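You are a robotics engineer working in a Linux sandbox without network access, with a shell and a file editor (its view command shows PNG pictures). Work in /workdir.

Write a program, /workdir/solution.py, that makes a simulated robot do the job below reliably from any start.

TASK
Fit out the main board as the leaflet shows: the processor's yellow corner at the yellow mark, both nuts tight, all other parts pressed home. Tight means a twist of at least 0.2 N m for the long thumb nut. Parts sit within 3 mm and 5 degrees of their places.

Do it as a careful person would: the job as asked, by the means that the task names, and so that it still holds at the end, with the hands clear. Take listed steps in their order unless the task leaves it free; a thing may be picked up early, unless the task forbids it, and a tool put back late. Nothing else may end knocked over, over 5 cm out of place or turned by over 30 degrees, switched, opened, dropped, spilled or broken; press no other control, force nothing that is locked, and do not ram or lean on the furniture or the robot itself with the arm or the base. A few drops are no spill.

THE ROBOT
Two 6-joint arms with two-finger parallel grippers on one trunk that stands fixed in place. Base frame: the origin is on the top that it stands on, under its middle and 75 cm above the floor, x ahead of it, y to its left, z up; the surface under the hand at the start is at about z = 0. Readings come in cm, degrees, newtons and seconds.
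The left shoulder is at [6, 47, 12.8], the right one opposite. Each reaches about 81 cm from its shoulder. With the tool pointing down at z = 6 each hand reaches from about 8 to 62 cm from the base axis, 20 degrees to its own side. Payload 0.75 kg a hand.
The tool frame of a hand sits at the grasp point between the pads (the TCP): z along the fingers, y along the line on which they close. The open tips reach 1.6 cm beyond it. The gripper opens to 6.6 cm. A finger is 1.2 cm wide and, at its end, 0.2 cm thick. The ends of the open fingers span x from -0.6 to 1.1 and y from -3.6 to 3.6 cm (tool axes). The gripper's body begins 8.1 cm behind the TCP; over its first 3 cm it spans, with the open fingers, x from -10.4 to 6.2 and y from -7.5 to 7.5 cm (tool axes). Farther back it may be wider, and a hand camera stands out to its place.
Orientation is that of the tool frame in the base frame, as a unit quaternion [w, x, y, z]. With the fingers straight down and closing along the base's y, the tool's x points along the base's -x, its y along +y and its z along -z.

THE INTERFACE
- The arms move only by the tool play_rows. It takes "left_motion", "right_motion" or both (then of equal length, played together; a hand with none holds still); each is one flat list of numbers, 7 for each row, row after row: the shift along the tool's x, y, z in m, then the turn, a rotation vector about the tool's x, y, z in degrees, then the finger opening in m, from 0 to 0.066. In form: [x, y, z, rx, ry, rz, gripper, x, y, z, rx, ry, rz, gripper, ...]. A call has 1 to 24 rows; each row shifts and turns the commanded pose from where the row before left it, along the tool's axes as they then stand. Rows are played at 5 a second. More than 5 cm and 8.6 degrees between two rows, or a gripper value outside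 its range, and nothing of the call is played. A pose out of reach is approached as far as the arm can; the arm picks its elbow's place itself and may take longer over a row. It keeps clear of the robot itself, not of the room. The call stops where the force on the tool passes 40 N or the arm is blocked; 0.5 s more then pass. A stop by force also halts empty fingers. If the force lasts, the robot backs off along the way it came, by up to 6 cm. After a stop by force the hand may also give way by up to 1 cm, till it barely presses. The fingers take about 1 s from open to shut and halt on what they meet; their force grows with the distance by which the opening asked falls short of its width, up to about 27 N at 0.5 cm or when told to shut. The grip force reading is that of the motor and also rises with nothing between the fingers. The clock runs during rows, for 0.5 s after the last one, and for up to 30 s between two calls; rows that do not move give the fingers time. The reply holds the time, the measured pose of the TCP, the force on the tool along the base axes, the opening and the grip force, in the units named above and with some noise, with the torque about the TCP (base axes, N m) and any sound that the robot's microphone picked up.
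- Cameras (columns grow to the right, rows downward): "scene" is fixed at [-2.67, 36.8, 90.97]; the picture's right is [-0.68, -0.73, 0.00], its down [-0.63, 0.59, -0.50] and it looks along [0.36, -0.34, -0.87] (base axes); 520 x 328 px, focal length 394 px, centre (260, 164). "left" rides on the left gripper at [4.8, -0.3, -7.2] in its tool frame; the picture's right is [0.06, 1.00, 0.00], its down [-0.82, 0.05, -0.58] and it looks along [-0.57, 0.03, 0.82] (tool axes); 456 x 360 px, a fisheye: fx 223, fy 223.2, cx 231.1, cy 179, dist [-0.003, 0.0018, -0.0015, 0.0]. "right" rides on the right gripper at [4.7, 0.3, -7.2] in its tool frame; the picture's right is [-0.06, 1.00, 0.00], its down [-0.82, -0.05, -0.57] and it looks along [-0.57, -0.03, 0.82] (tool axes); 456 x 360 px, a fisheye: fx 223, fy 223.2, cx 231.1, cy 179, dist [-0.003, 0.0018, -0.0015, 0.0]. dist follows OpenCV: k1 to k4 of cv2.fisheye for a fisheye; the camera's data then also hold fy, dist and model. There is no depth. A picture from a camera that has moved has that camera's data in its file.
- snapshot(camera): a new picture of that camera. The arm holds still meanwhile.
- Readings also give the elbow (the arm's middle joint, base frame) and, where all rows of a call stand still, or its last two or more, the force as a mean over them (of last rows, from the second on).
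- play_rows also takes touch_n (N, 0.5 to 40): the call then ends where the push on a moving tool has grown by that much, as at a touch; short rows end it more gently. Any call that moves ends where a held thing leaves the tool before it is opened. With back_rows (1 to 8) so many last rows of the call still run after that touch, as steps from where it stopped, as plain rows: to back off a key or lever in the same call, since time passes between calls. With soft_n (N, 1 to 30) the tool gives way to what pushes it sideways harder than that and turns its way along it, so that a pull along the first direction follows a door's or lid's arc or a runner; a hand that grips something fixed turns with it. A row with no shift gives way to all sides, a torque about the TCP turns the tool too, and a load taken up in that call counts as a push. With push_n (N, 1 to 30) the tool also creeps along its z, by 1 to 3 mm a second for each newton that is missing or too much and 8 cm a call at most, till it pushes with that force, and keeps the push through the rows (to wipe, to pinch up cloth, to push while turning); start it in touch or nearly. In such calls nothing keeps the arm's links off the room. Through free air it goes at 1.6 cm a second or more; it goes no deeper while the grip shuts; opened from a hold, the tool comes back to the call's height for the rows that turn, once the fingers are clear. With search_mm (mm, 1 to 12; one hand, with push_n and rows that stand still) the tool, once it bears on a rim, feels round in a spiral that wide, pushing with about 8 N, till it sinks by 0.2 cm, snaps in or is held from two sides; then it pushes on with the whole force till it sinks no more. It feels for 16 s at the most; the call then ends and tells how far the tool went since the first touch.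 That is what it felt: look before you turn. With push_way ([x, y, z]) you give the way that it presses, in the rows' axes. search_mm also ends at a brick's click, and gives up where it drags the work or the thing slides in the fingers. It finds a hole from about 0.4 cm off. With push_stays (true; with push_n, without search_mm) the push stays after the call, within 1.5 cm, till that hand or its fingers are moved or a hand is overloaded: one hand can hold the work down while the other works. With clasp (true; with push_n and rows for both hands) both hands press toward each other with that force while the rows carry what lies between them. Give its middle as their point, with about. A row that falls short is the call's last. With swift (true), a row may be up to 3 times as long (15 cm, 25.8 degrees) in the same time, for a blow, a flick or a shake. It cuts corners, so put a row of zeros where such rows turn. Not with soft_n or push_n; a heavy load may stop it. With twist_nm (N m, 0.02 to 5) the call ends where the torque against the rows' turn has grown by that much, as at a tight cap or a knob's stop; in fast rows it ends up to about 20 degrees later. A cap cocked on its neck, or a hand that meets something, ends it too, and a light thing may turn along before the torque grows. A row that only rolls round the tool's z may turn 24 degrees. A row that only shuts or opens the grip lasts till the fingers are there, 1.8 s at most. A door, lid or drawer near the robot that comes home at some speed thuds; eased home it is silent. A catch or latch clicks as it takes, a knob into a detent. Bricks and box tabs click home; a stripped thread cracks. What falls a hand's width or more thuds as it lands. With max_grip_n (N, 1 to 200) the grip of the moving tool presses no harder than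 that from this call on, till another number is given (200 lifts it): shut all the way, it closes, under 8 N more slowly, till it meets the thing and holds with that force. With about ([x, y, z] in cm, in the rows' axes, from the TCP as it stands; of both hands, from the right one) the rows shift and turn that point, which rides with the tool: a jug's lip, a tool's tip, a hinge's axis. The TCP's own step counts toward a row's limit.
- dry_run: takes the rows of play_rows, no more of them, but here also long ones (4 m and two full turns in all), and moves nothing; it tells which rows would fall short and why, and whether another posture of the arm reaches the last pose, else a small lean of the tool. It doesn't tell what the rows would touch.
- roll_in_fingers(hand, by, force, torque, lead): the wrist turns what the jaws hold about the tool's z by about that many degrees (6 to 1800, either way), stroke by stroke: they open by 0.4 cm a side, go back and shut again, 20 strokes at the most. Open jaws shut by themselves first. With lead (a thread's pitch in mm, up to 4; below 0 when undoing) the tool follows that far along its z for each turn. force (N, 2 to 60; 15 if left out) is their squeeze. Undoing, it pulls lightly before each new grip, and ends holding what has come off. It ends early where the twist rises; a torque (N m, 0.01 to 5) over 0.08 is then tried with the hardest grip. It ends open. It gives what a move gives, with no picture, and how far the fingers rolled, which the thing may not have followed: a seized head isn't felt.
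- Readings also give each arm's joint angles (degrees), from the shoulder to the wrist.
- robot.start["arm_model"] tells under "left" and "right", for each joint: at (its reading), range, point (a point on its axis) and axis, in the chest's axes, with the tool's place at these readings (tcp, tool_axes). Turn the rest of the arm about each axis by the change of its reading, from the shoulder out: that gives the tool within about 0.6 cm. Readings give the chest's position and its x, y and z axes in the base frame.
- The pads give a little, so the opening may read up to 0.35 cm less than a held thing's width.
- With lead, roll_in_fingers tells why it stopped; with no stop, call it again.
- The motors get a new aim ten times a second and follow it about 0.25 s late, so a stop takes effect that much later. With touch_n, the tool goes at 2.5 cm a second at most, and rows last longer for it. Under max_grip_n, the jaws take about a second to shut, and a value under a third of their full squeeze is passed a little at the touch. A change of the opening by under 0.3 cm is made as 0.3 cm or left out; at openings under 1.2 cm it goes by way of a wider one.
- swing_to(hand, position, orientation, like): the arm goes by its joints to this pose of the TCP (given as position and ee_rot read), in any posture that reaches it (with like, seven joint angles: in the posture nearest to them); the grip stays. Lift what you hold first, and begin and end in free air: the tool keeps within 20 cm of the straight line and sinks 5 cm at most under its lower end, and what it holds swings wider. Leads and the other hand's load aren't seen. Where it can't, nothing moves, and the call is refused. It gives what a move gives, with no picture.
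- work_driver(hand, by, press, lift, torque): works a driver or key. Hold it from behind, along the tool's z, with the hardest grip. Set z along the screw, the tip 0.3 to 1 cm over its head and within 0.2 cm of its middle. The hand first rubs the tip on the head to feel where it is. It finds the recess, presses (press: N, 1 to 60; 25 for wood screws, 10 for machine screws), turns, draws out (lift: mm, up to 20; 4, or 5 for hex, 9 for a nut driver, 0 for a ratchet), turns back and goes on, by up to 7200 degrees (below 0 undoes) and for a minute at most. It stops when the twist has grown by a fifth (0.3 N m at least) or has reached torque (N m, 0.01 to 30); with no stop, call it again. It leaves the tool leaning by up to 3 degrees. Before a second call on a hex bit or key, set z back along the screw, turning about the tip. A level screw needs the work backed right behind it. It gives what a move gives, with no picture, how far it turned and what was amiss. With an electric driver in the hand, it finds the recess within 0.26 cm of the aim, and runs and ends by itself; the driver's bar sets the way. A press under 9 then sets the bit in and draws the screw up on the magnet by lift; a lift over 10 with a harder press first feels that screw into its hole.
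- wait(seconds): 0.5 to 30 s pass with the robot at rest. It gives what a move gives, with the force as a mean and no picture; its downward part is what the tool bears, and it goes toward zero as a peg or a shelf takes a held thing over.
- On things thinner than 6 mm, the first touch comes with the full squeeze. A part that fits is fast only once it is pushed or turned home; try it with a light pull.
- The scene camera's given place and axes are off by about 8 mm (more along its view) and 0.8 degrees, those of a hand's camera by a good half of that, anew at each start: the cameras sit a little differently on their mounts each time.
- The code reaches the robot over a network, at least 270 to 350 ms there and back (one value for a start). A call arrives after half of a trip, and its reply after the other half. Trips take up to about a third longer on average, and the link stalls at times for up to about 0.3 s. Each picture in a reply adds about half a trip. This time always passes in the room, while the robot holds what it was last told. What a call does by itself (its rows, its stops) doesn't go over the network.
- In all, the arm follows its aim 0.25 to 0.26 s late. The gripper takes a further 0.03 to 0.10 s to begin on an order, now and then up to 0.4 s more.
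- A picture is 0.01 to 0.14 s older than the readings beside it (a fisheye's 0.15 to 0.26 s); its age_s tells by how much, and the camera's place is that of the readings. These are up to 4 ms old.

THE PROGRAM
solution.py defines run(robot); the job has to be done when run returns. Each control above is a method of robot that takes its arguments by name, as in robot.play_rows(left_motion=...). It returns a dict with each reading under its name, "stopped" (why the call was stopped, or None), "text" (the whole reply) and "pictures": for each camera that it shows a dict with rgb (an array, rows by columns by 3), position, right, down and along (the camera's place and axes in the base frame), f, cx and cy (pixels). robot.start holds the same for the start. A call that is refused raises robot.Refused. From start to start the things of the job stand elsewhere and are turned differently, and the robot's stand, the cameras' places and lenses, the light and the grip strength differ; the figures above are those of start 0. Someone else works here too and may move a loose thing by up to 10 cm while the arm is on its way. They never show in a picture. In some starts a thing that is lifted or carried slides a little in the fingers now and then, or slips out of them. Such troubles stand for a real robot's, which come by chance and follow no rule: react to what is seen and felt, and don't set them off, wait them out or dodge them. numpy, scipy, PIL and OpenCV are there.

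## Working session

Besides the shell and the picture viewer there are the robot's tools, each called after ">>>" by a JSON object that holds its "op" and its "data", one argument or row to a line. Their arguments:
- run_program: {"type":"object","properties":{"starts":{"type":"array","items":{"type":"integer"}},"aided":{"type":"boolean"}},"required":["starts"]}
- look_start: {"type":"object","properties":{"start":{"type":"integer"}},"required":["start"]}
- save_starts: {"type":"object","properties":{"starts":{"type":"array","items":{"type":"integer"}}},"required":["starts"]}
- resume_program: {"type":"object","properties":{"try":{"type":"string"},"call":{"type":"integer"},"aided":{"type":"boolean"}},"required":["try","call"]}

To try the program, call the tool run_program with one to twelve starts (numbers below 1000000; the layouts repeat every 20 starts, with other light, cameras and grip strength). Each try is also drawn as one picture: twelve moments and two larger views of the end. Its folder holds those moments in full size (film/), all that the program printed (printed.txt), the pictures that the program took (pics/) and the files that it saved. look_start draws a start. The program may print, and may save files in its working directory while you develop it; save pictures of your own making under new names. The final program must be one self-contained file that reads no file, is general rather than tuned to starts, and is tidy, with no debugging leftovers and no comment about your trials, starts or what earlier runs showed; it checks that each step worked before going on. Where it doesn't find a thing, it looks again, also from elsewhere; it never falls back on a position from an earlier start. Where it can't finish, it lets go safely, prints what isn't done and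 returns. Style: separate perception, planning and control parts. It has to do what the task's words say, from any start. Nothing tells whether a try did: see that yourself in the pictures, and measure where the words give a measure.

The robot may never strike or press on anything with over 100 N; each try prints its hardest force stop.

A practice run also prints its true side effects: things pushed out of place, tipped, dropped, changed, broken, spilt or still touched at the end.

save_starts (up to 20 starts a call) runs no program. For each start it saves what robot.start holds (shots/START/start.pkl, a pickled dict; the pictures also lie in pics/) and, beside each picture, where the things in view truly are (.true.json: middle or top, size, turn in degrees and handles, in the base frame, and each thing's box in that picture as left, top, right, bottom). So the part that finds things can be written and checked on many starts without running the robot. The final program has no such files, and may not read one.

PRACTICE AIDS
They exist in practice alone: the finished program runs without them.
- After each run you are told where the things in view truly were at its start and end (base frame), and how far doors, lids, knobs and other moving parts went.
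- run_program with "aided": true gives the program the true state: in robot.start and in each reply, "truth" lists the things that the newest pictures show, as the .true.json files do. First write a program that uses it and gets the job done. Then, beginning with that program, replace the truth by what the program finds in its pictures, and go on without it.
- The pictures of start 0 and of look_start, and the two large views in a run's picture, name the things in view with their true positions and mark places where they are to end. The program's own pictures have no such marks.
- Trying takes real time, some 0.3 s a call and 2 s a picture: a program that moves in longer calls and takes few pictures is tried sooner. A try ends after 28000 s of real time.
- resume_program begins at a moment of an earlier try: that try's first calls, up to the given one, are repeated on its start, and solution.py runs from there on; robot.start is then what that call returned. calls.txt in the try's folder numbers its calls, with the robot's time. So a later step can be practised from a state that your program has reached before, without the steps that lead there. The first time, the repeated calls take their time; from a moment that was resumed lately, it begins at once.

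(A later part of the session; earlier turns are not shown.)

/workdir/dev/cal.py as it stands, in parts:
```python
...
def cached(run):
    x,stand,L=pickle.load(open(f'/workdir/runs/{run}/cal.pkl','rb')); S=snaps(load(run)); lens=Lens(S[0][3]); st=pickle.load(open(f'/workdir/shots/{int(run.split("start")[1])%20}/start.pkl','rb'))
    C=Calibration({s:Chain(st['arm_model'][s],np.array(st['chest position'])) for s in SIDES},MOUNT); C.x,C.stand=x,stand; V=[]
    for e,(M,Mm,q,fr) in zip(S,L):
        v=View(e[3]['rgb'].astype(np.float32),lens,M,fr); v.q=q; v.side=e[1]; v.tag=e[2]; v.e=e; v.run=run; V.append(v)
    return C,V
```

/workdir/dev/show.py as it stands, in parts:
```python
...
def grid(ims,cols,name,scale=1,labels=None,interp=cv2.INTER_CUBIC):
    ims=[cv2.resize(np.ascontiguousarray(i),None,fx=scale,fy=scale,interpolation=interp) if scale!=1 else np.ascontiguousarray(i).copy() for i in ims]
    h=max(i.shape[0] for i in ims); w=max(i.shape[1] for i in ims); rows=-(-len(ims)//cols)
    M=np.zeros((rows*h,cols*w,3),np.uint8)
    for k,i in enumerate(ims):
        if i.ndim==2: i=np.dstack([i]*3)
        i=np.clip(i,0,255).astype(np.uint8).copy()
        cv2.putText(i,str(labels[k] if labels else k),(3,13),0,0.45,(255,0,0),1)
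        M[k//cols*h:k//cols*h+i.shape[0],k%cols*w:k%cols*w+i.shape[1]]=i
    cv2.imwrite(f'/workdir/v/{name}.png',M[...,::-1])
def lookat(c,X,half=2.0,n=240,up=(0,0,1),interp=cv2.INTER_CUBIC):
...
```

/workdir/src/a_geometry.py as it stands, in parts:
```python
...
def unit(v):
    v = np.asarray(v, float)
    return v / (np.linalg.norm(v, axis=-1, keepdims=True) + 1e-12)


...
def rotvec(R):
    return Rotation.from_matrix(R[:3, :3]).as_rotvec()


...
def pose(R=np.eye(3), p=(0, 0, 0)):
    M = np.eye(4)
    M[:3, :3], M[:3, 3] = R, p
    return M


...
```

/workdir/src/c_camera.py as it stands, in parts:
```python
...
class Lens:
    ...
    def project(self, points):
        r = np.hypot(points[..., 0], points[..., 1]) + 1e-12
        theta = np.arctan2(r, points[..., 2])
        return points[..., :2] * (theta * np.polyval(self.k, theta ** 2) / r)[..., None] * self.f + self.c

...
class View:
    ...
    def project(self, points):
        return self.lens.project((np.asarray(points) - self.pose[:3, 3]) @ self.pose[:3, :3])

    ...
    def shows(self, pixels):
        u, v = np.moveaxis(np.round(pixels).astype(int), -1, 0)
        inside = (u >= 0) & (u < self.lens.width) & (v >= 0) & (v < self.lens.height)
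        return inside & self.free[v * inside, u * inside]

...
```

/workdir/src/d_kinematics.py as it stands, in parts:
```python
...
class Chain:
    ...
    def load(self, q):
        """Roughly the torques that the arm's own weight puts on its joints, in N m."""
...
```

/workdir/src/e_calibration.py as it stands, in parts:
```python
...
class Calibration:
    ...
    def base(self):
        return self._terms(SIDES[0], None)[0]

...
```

View /workdir/start0/pics/000_scene.png

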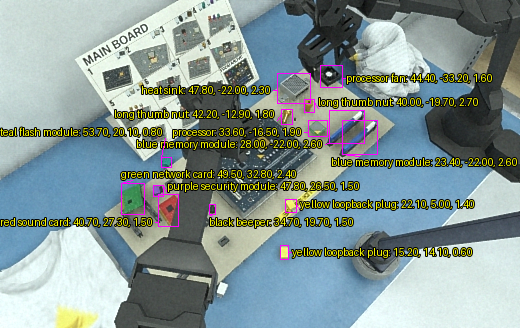

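```bash
cd /workdir/dev; cat > t1.py <<'E'
from cal import *
for run in ['005_start0','005_start4','005_start14']:
    C,V=cached(run)
    print(run,C.base()[:3,3],np.degrees(rotvec(C.base())))
    print([(i,v.tag[:10]) for i,v in enumerate(V) if i==0 or V[i-1].tag!=v.tag])
    for t in json.load(open(f'/workdir/shots/{run.split("start")[1]}/pics/000_scene.true.json')) if 0 else []: pass
C,V=cached('005_start0')
grid([v.rgb for v in V if v.tag=='over'][:6],3,'a',1.3)
E
python t1.py; ls ../shots/0 ../shots/0/pics; head -c 1500 ../shots/0/pics/*scene*true.json
```

```text
005_start0 [-36.88  -3.04   0.16] [ 0.08 -0.07  0.07]
[(0, 'board'), (8, 'over'), (12, 'yellow loo'), (16, 'orange fir'), (20, 'black beep'), (24, 'red sound '), (28, 'purple sec'), (32, 'green netw'), (36, 'teal flash'), (40, 'chipset co'), (44, 'finger'), (50, 'board'), (58, 'over'), (61, 'blue memor'), (65, 'processor'), (69, 'long thumb'), (77, 'processor '), (81, 'heat sink'), (85, 'finger'), (91, 'other'), (94, 'stand')]
005_start4 [-37.55   1.61   0.08] [ 0.02 -0.13  0.57]
[(0, 'board'), (7, 'over'), (11, 'yellow loo'), (15, 'teal flash'), (19, 'purple sec'), (23, 'red sound '), (27, 'chipset co'), (31, 'orange fir'), (35, 'green netw'), (39, 'black beep'), (43, 'finger'), (49, 'board'), (57, 'over'), (60, 'blue memor'), (64, 'processor'), (68, 'processor '), (72, 'long thumb'), (80, 'heat sink'), (84, 'finger'), (90, 'other'), (93, 'stand')]
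005_start14 [-37.16   6.87  -0.14] [ 0.07  0.1  -0.03]
[(0, 'board'), (4, 'over'), (8, 'orange fir'), (12, 'chipset co'), (16, 'green netw'), (20, 'red sound '), (24, 'teal flash'), (28, 'purple sec'), (32, 'black beep'), (36, 'finger'), (42, 'board'), (50, 'over'), (53, 'blue memor'), (57, 'processor'), (61, 'processor '), (65, 'long thumb'), (73, 'heat sink'), (77, 'finger'), (83, 'other'), (86, 'stand')]
../shots/0:
pics
start.pkl

../shots/0/pics:
000_left.json
000_left.png
000_left.true.json
000_right.json
000_right.png
000_right.true.json
000_scene.json
000_scene.png
000_scene.true.json
{"time_s": 0.0, "things": [{"name": "processor", "centre": [33.6, -16.5, 1.9], "size": [3.8, 3.8, 0.5], "yaw": -90.0, "tilt": 0, "foot_top_z": [1.6, 2.1], "box": [308, 120, 327, 136]}, {"name": "heat sink", "centre": [47.8, -22.0, 2.3], "size": [12.0, 6.0, 3.0], "yaw": -90.0, "tilt": 0, "foot_top_z": [0.8, 3.8], "box": [277, 73, 310, 103]}, {"name": "processor fan", "centre": [44.4, -33.2, 1.6], "size": [5.4, 5.4, 1.5], "yaw": 83.0, "tilt": 0, "foot_top_z": [0.8, 2.3], "box": [320, 65, 342, 87]}, {"name": "long thumb nut", "centre": [42.2, -12.9, 1.8], "size": [2.3, 2.3, 3.7], "yaw": 117.0, "tilt": 80, "foot_top_z": [0.3, 3.2], "box": [281, 109, 292, 124]}, {"name": "blue memory module", "centre": [28.0, -22.0, 2.6], "size": [13.3, 0.7, 3.3], "yaw": -90.0, "tilt": 0, "foot_top_z": [1.0, 4.3], "box": [329, 110, 364, 143]}, {"name": "long thumb nut", "centre": [40.0, -19.7, 2.7], "size": [2.3, 2.3, 3.7], "yaw": -90.0, "tilt": 0, "foot_top_z": [0.8, 4.5], "box": [304, 99, 314, 112]}, {"name": "blue memory module", "centre": [23.4, -22.0, 2.6], "size": [13.3, 0.7, 3.3], "yaw": -90.0, "tilt": 0, "foot_top_z": [1.0, 4.3], "box": [342, 120, 377, 154]}, {"name": "green network card", "centre":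 [49.5, 32.8, 2.4], "size": [1.7, 7.6, 5.4], "yaw": -168.0, "tilt": 79, "foot_top_z": [0.1, 4.8], "box": [121, 183, 144, 214]}, {"name": "red sound card", "centre": [40.7, 27.3, 1.5], "size": [1.7, 7.6, 5.4], "yaw": 84.0, "tilt": 87, "foot_top_z": [0.5, 2.5], "box": [158, 194, 178, 226]}, {"name
```

View /workdir/v/a.png

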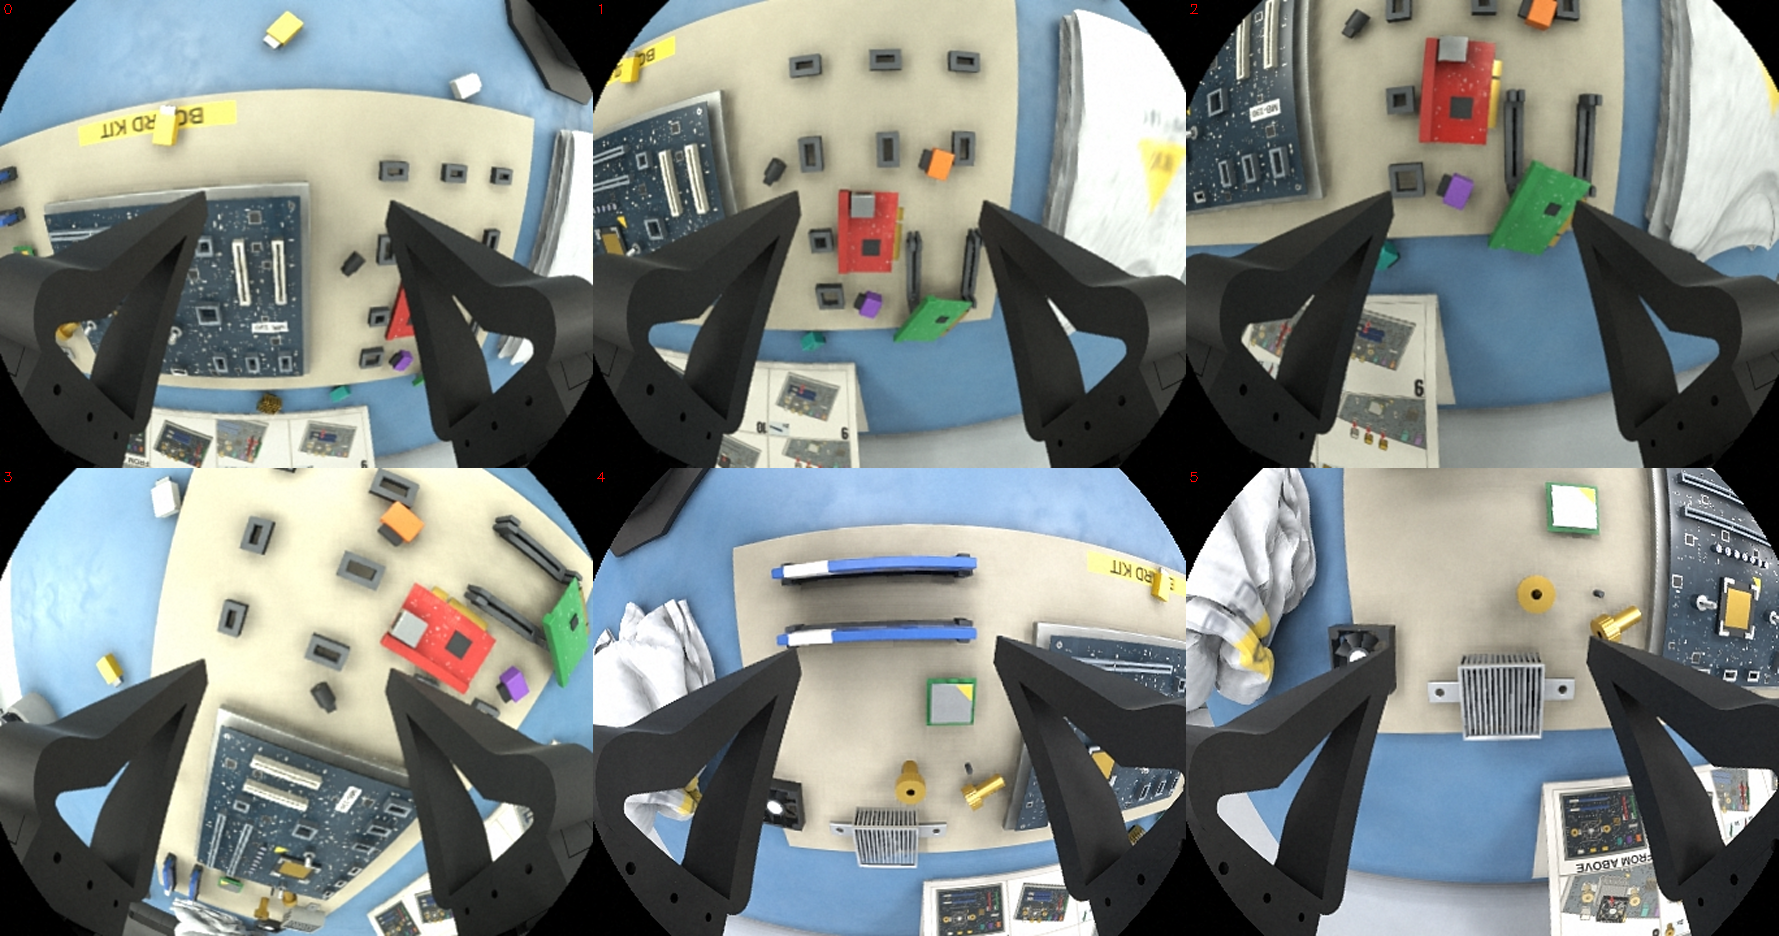

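```bash
cd /workdir/dev; cat >> eng.py <<'E'
def ortho(views,x0,x1,y0,y1,z,cell=0.05,ticks=2,best=True):
    """rows: x from x1 (top) down to x0; columns y from y1 (left) to y0"""
    xs=np.arange(x1,x0,-cell); ys=np.arange(y1,y0,-cell); P=np.dstack(np.meshgrid(xs,ys,[z],indexing='ij')); out=np.zeros(P.shape,np.float32); sc=np.full(P.shape[:2],-1e9)
    for v in views:
        uv=v.project(P); d=v.pose[:3,3]-P; r=np.linalg.norm(d,axis=-1); s=np.where(v.shows(uv),(d[...,2]/r)**4/r,-1e9); m=s>sc
        out[m]=cv2.remap(v.rgb,uv[...,0].astype(np.float32),uv[...,1].astype(np.float32),cv2.INTER_CUBIC)[m]; sc[m]=s[m]
    out=np.clip(out,0,255).astype(np.uint8)
    for x in np.arange(np.ceil(x0/ticks)*ticks,x1,ticks):
        r=int(round((x1-x)/cell)); cv2.putText(out,f'{x:g}',(0,r+4),0,0.4,(255,0,0),1)
        for y in np.arange(np.ceil(y0/ticks)*ticks,y1,ticks):
            c=int(round((y1-y)/cell)); out[max(r-1,0):r+1,max(c-1,0):c+1]=(255,0,0)
    for y in np.arange(np.ceil(y0/ticks)*ticks,y1,ticks): cv2.putText(out,f'{y:g}',(int((y1-y)/cell)-8,out.shape[0]-3),0,0.4,(255,0,0),1)
    return out
def save(im,name): cv2.imwrite(f'/workdir/v/{name}.png',np.clip(im,0,255).astype(np.uint8)[...,::-1])
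def look(v,c,half=2.0,n=240,up=(0,0,1)):
    c=np.asarray(c,float); a=unit(c-v.pose[:3,3]); u=np.array(up,float)
    if abs(a@u)>0.97: u=np.array([1.,0,0])
    r=unit(np.cross(a,u)); d=np.cross(a,r); g=np.linspace(-half,half,n)
    uv=v.project(c+g[None,:,None]*r+g[:,None,None]*d).astype(np.float32)
    return cv2.remap(v.rgb,uv[...,0],uv[...,1],cv2.INTER_CUBIC)
E
cat > t1.py <<'E'
from cal import *
C,V=cached('005_start4')
save(ortho([v for v in V if v.tag not in('finger','other','stand')],-26,26,-42,42,0.8,0.045),'a')
E
python t1.py
```

```text
(no output)
```

View /workdir/v/a.png

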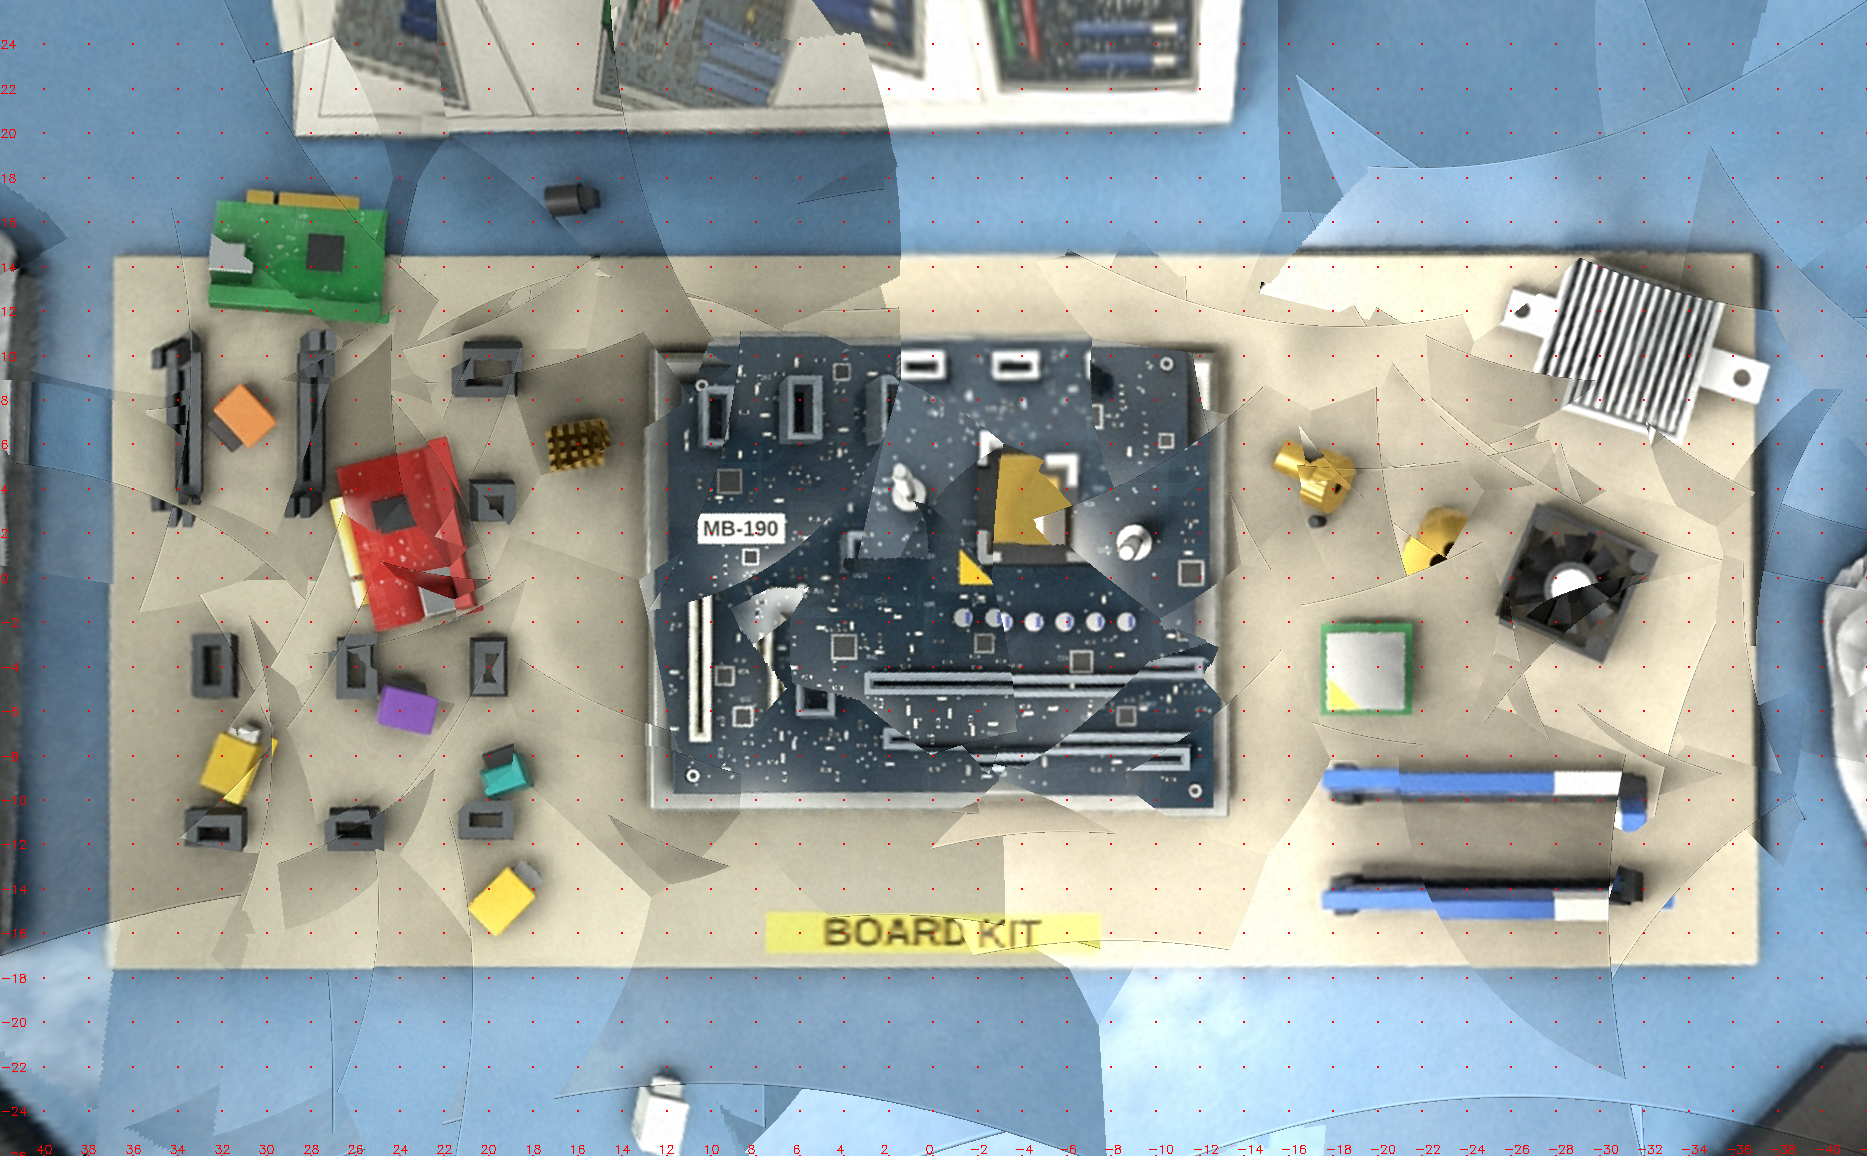

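```bash
cd /workdir/dev; cat >> cal.py <<'E'
def truth_of(v):
    T=v.e[4]['truth'] or []
    return T
def kit_truth(run):
    import json
    s=int(run.split('start')[1])%20; T=json.load(open(f'/workdir/shots/{s}/pics/000_scene.true.json'))['things']; dy=[t for t in T if t['name']=='processor'][0]['centre'][1]+16.5
    return np.array([37.5,3+dy,0])
RUNS=['005_start0','005_start4','005_start14']
def closeups(name,runs=RUNS):
    out=[]
    for run in runs:
        C,V=cached(run); o=kit_truth(run); vs=[v for v in V if v.tag==name]
        for k in range(0,len(vs),4):
            T=[t for v in vs[k:k+4] for t in truth_of(v) if t['name']==name]
            if not T: continue
            t=min(T,key=lambda t:sum(np.linalg.norm(v.project(np.array(t['centre'])-o)-[231,130]) for v in vs[k:k+4]))
            out.append((vs[k:k+4],np.array(t['centre'])-o,t,V))
    return out
E
cat > t1.py <<'E'
from cal import *
ims=[]
for name in sys.argv[2:]:
    for vs,c,t,V in closeups(name):
        print(name,c,t['yaw'],t['tilt']); ims+=[look(v,c,float(sys.argv[1]),300) for v in vs]+[np.zeros((300,300,3))]*(4-len(vs))
grid(ims,6,'a')
E
python t1.py 2.3 "yellow loopback plug" "orange firmware module"; python - <<'E'
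import json
print([t['name'] for t in json.load(open('/workdir/shots/0/pics/000_scene.true.json'))['things']])
E
```

```text
yellow loopback plug [-22.3  11.1   0.6] -133.0 90
yellow loopback plug [-14.2  19.1   1.4] -135.0 90
orange firmware module [-2.9 29.6  1.5] -106.0 90
orange firmware module [ 7.2 31.2  1.5] 132.0 90
orange firmware module [-0.1 30.3  1.5] -137.0 90
['processor', 'heat sink', 'processor fan', 'long thumb nut', 'blue memory module', 'long thumb nut', 'blue memory module', 'green network card', 'red sound card', 'chipset cooler', 'black beeper', 'orange firmware module', 'purple security module', 'teal flash module', 'yellow loopback plug', 'yellow loopback plug']
```

View /workdir/v/a.png

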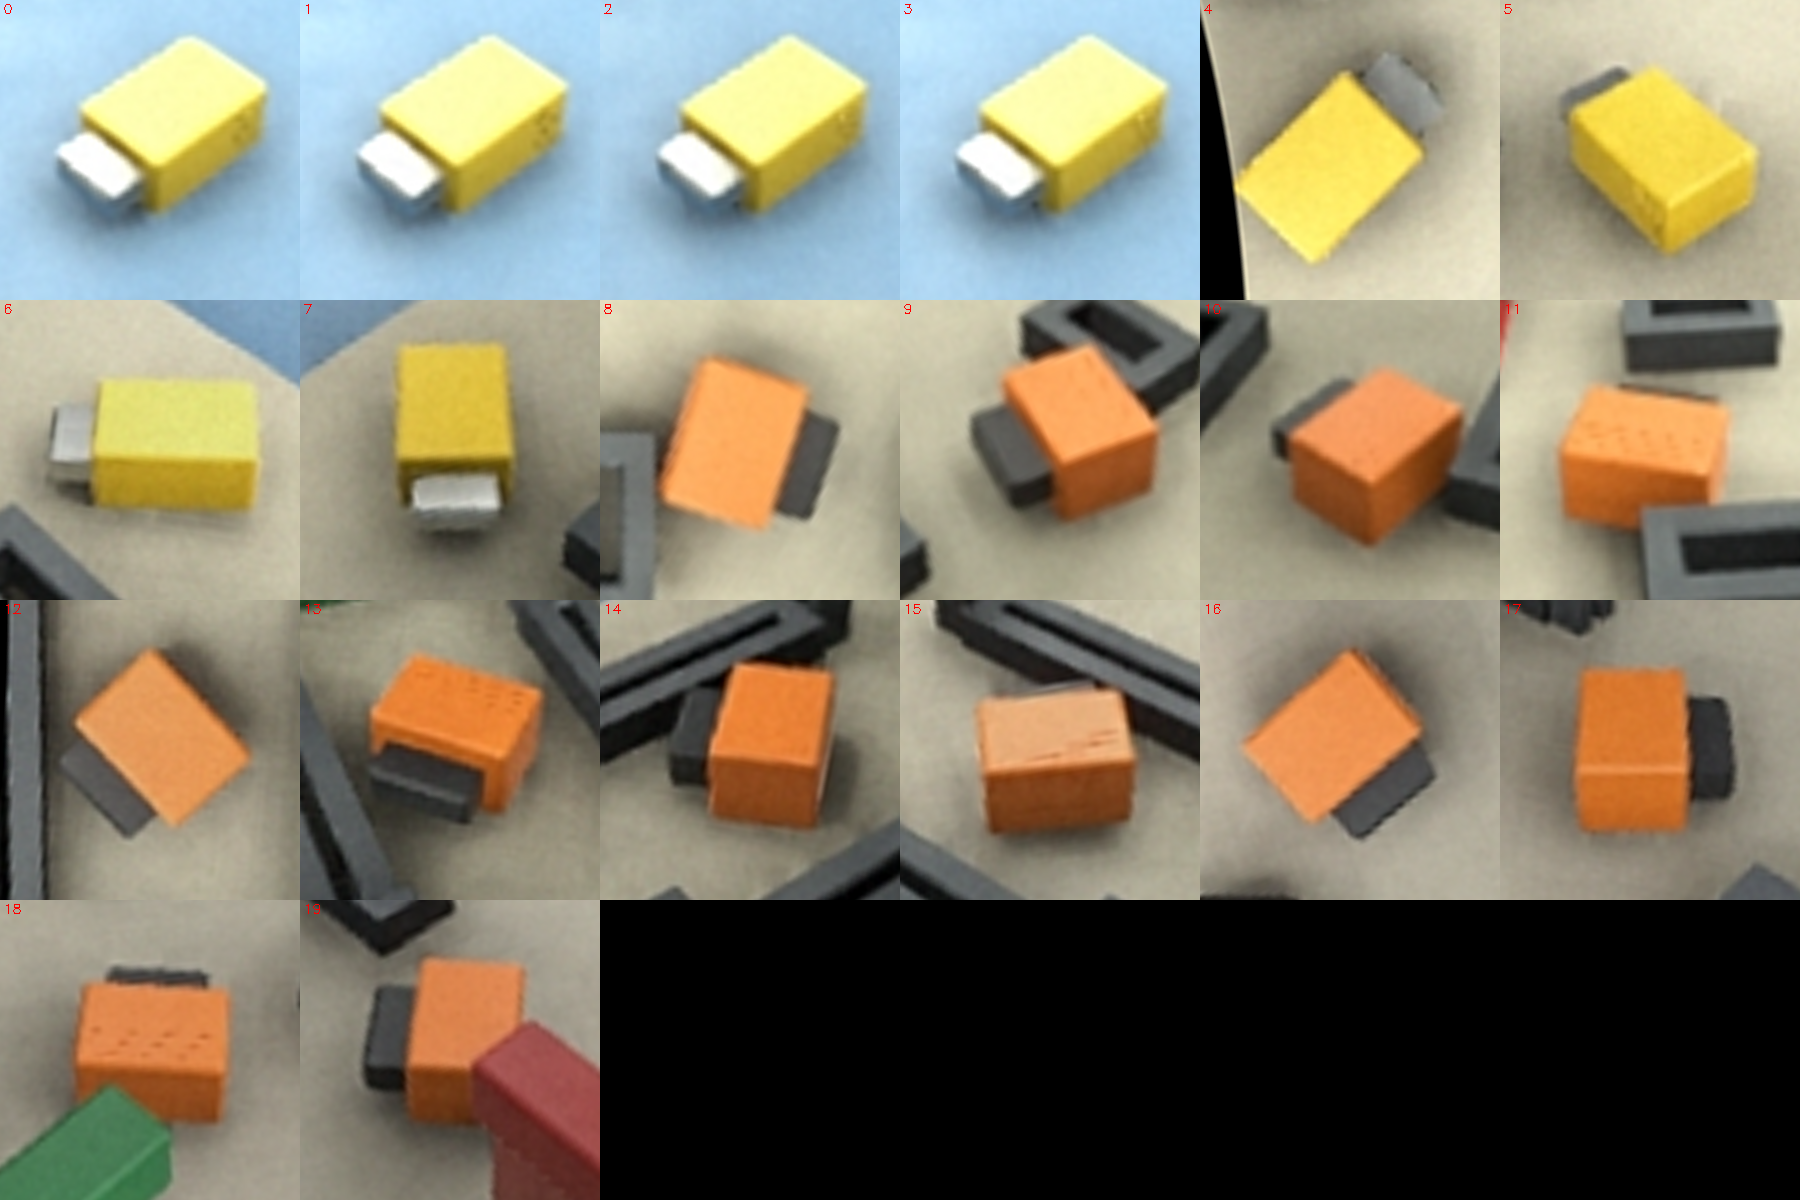

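```bash
cd /workdir/dev; python t1.py 2.4 "black beeper" "chipset cooler" 
```

```text
black beeper [-2.8 16.7  1.5] 50.0 90
black beeper [17.  16.2  0.7] -84.0 90
black beeper [18.4 18.7  0.7] 27.0 90
chipset cooler [17.4 10.9  1.1] 147.0 0
chipset cooler [ 6.  16.   1.9] -172.0 0
chipset cooler [ 4.  16.2  1.9] 72.0 0
```

View /workdir/v/a.png

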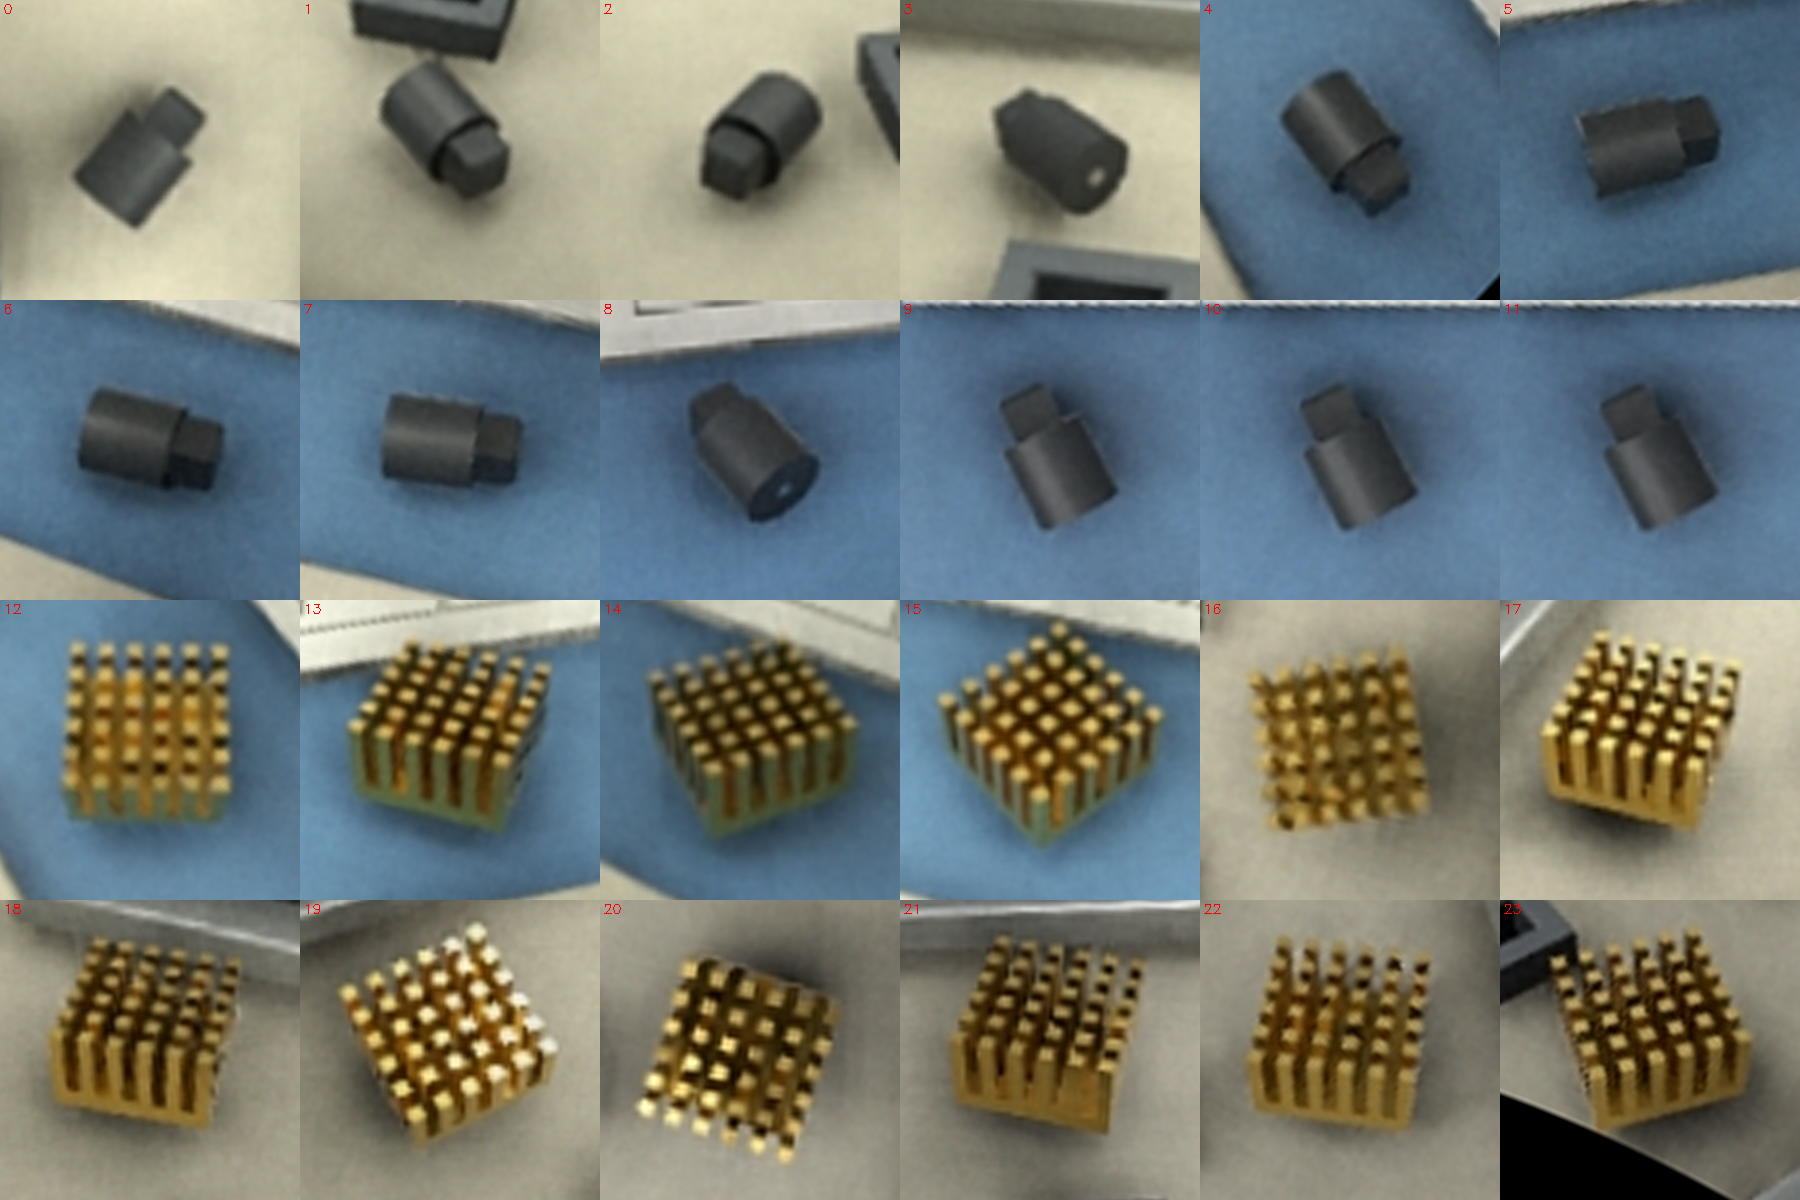

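```bash
cd /workdir/dev; python t1.py 2.8 "long thumb nut"; cp ../v/a.png ../v/b.png;  python t1.py 4.2 "processor fan" "processor"
```

```text
long thumb nut [  2.5 -22.7   2.7] -90.0 0
long thumb nut [  2.5 -22.7   2.7] -90.0 0
long thumb nut [  2.5 -22.7   2.7] -90.0 0
long thumb nut [  4.7 -16.9   1.8] 65.0 80
long thumb nut [  5.6 -20.9   1.8] 96.0 80
long thumb nut [  5.6 -20.9   1.8] 96.0 80
processor fan [  6.9 -36.2   1.6] 83.0 0
processor fan [ -0.3 -28.7   1.6] -113.0 0
processor fan [  0.3 -34.1   1.6] -120.0 0
processor [ -3.9 -19.5   1.9] -90.0 0
processor [ -3.9 -19.5   1.9] -90.0 0
processor [ -3.9 -19.5   1.9] -90.0 0
```

View /workdir/v/b.png

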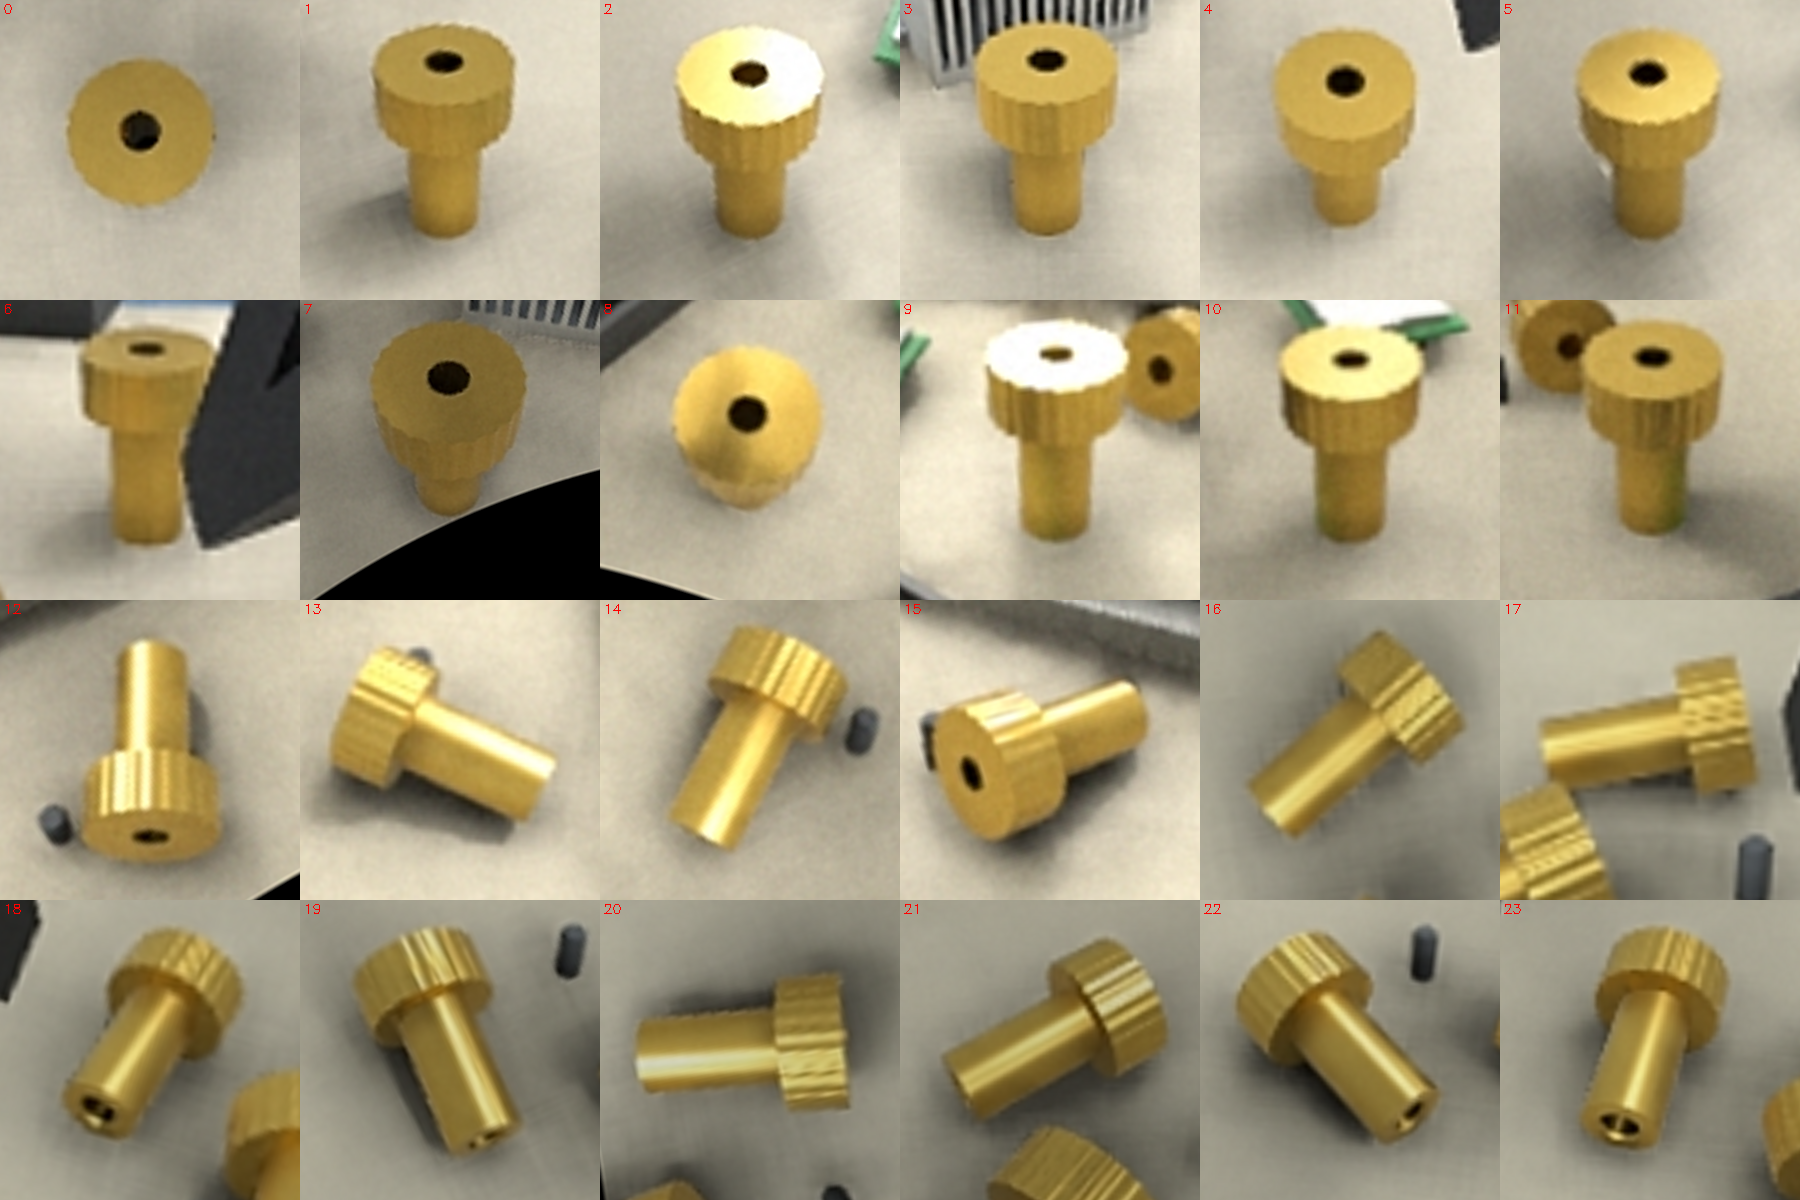

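View /workdir/v/a.png

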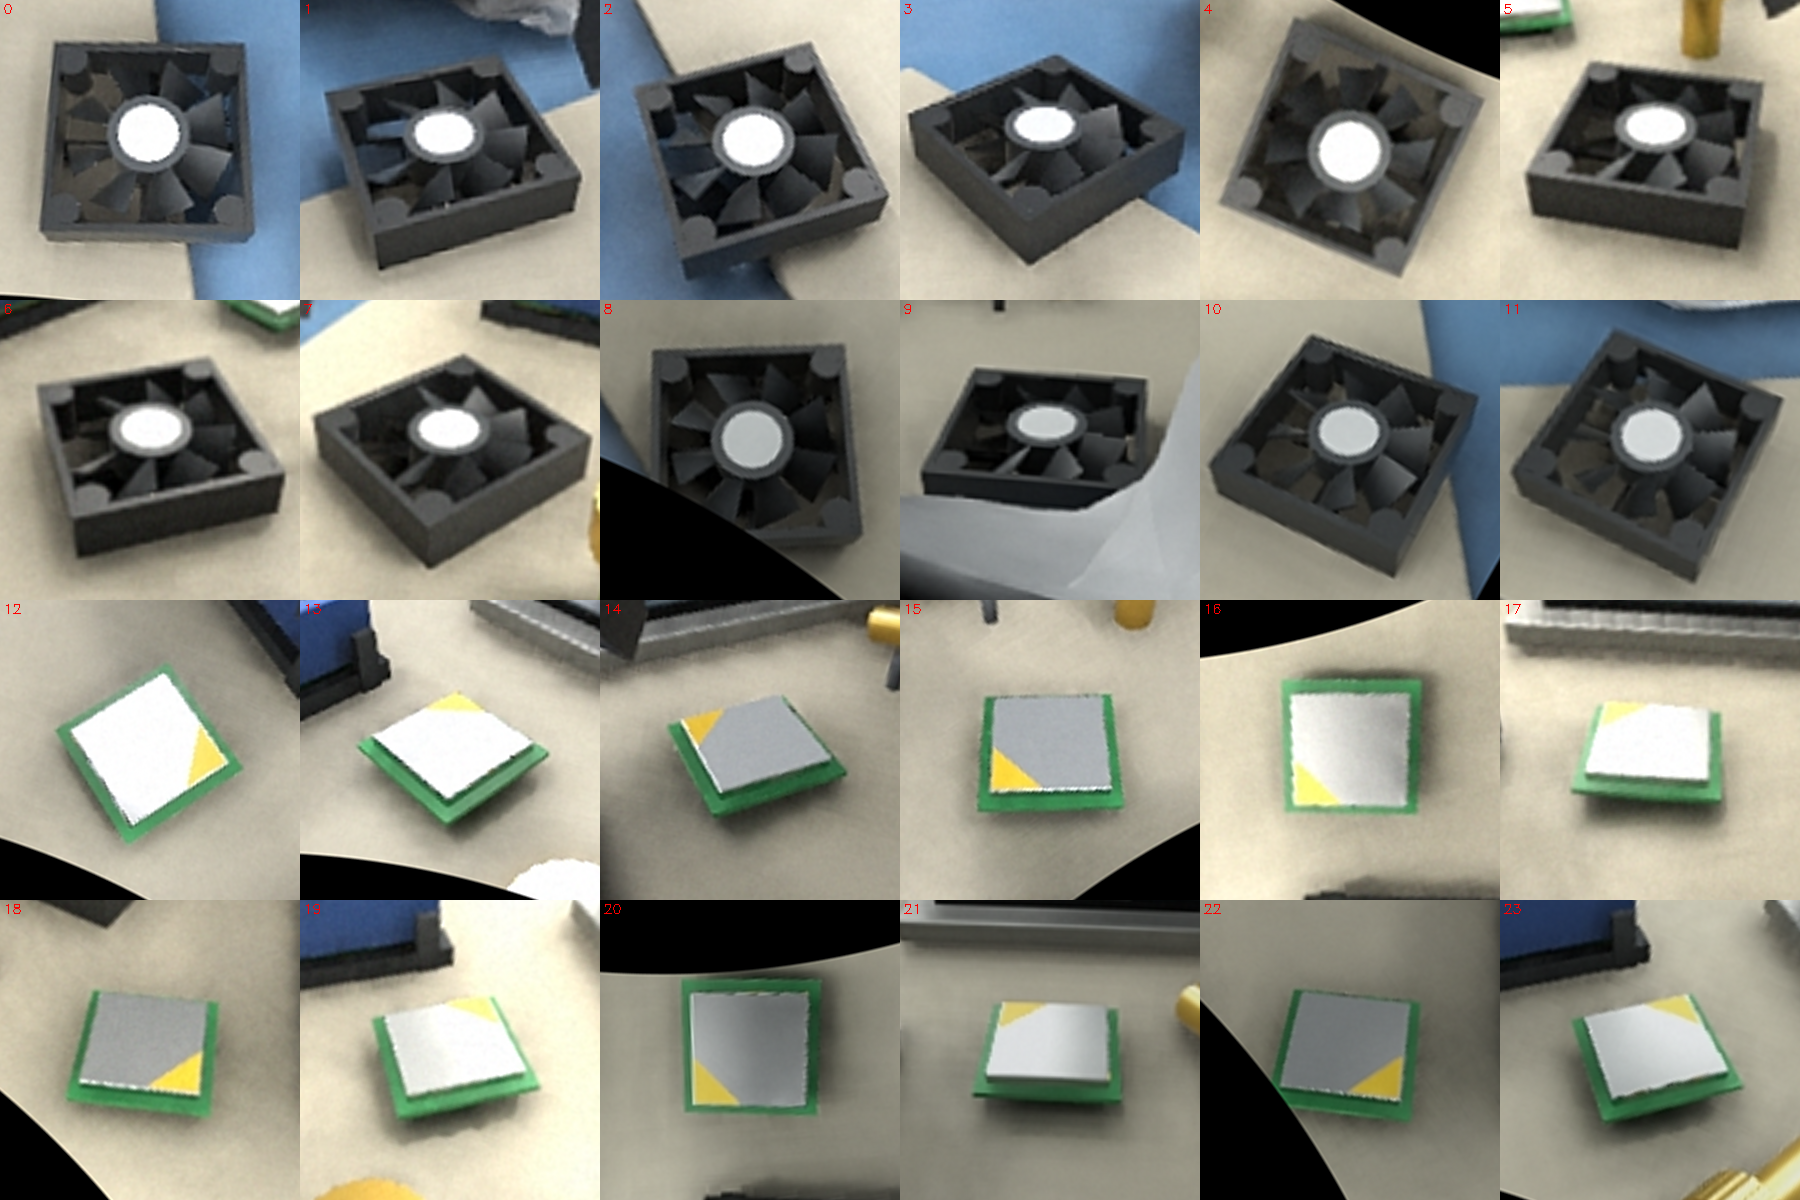

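```bash
cd /workdir/dev; sed -i 's/,300)/,int(os.environ.get("N",300)))/; s/grid(ims,6/grid(ims,1800\/\/int(os.environ.get("N",300))/' t1.py; N=450 python t1.py 7 "heat sink"; cp ../v/a.png ../v/b.png;  python t1.py 5 "red sound card" "green network card"
```

```text
heat sink [ 10.3 -25.    2.3] -90.0 0
heat sink [ 10.5 -31.5   2.3] 73.0 0
heat sink [ 16.1 -30.2   2.1] -113.0 9
red sound card [ 3.2 24.3  1.5] 84.0 87
red sound card [ 1.7 24.   1.5] 104.0 87
red sound card [ 7.  27.5  3.7] -90.0 2
green network card [12.1 30.   2.4] -168.0 79
green network card [14.6 28.6  1.5] -4.0 85
green network card [ 7.  33.   3.7] -90.0 1
```

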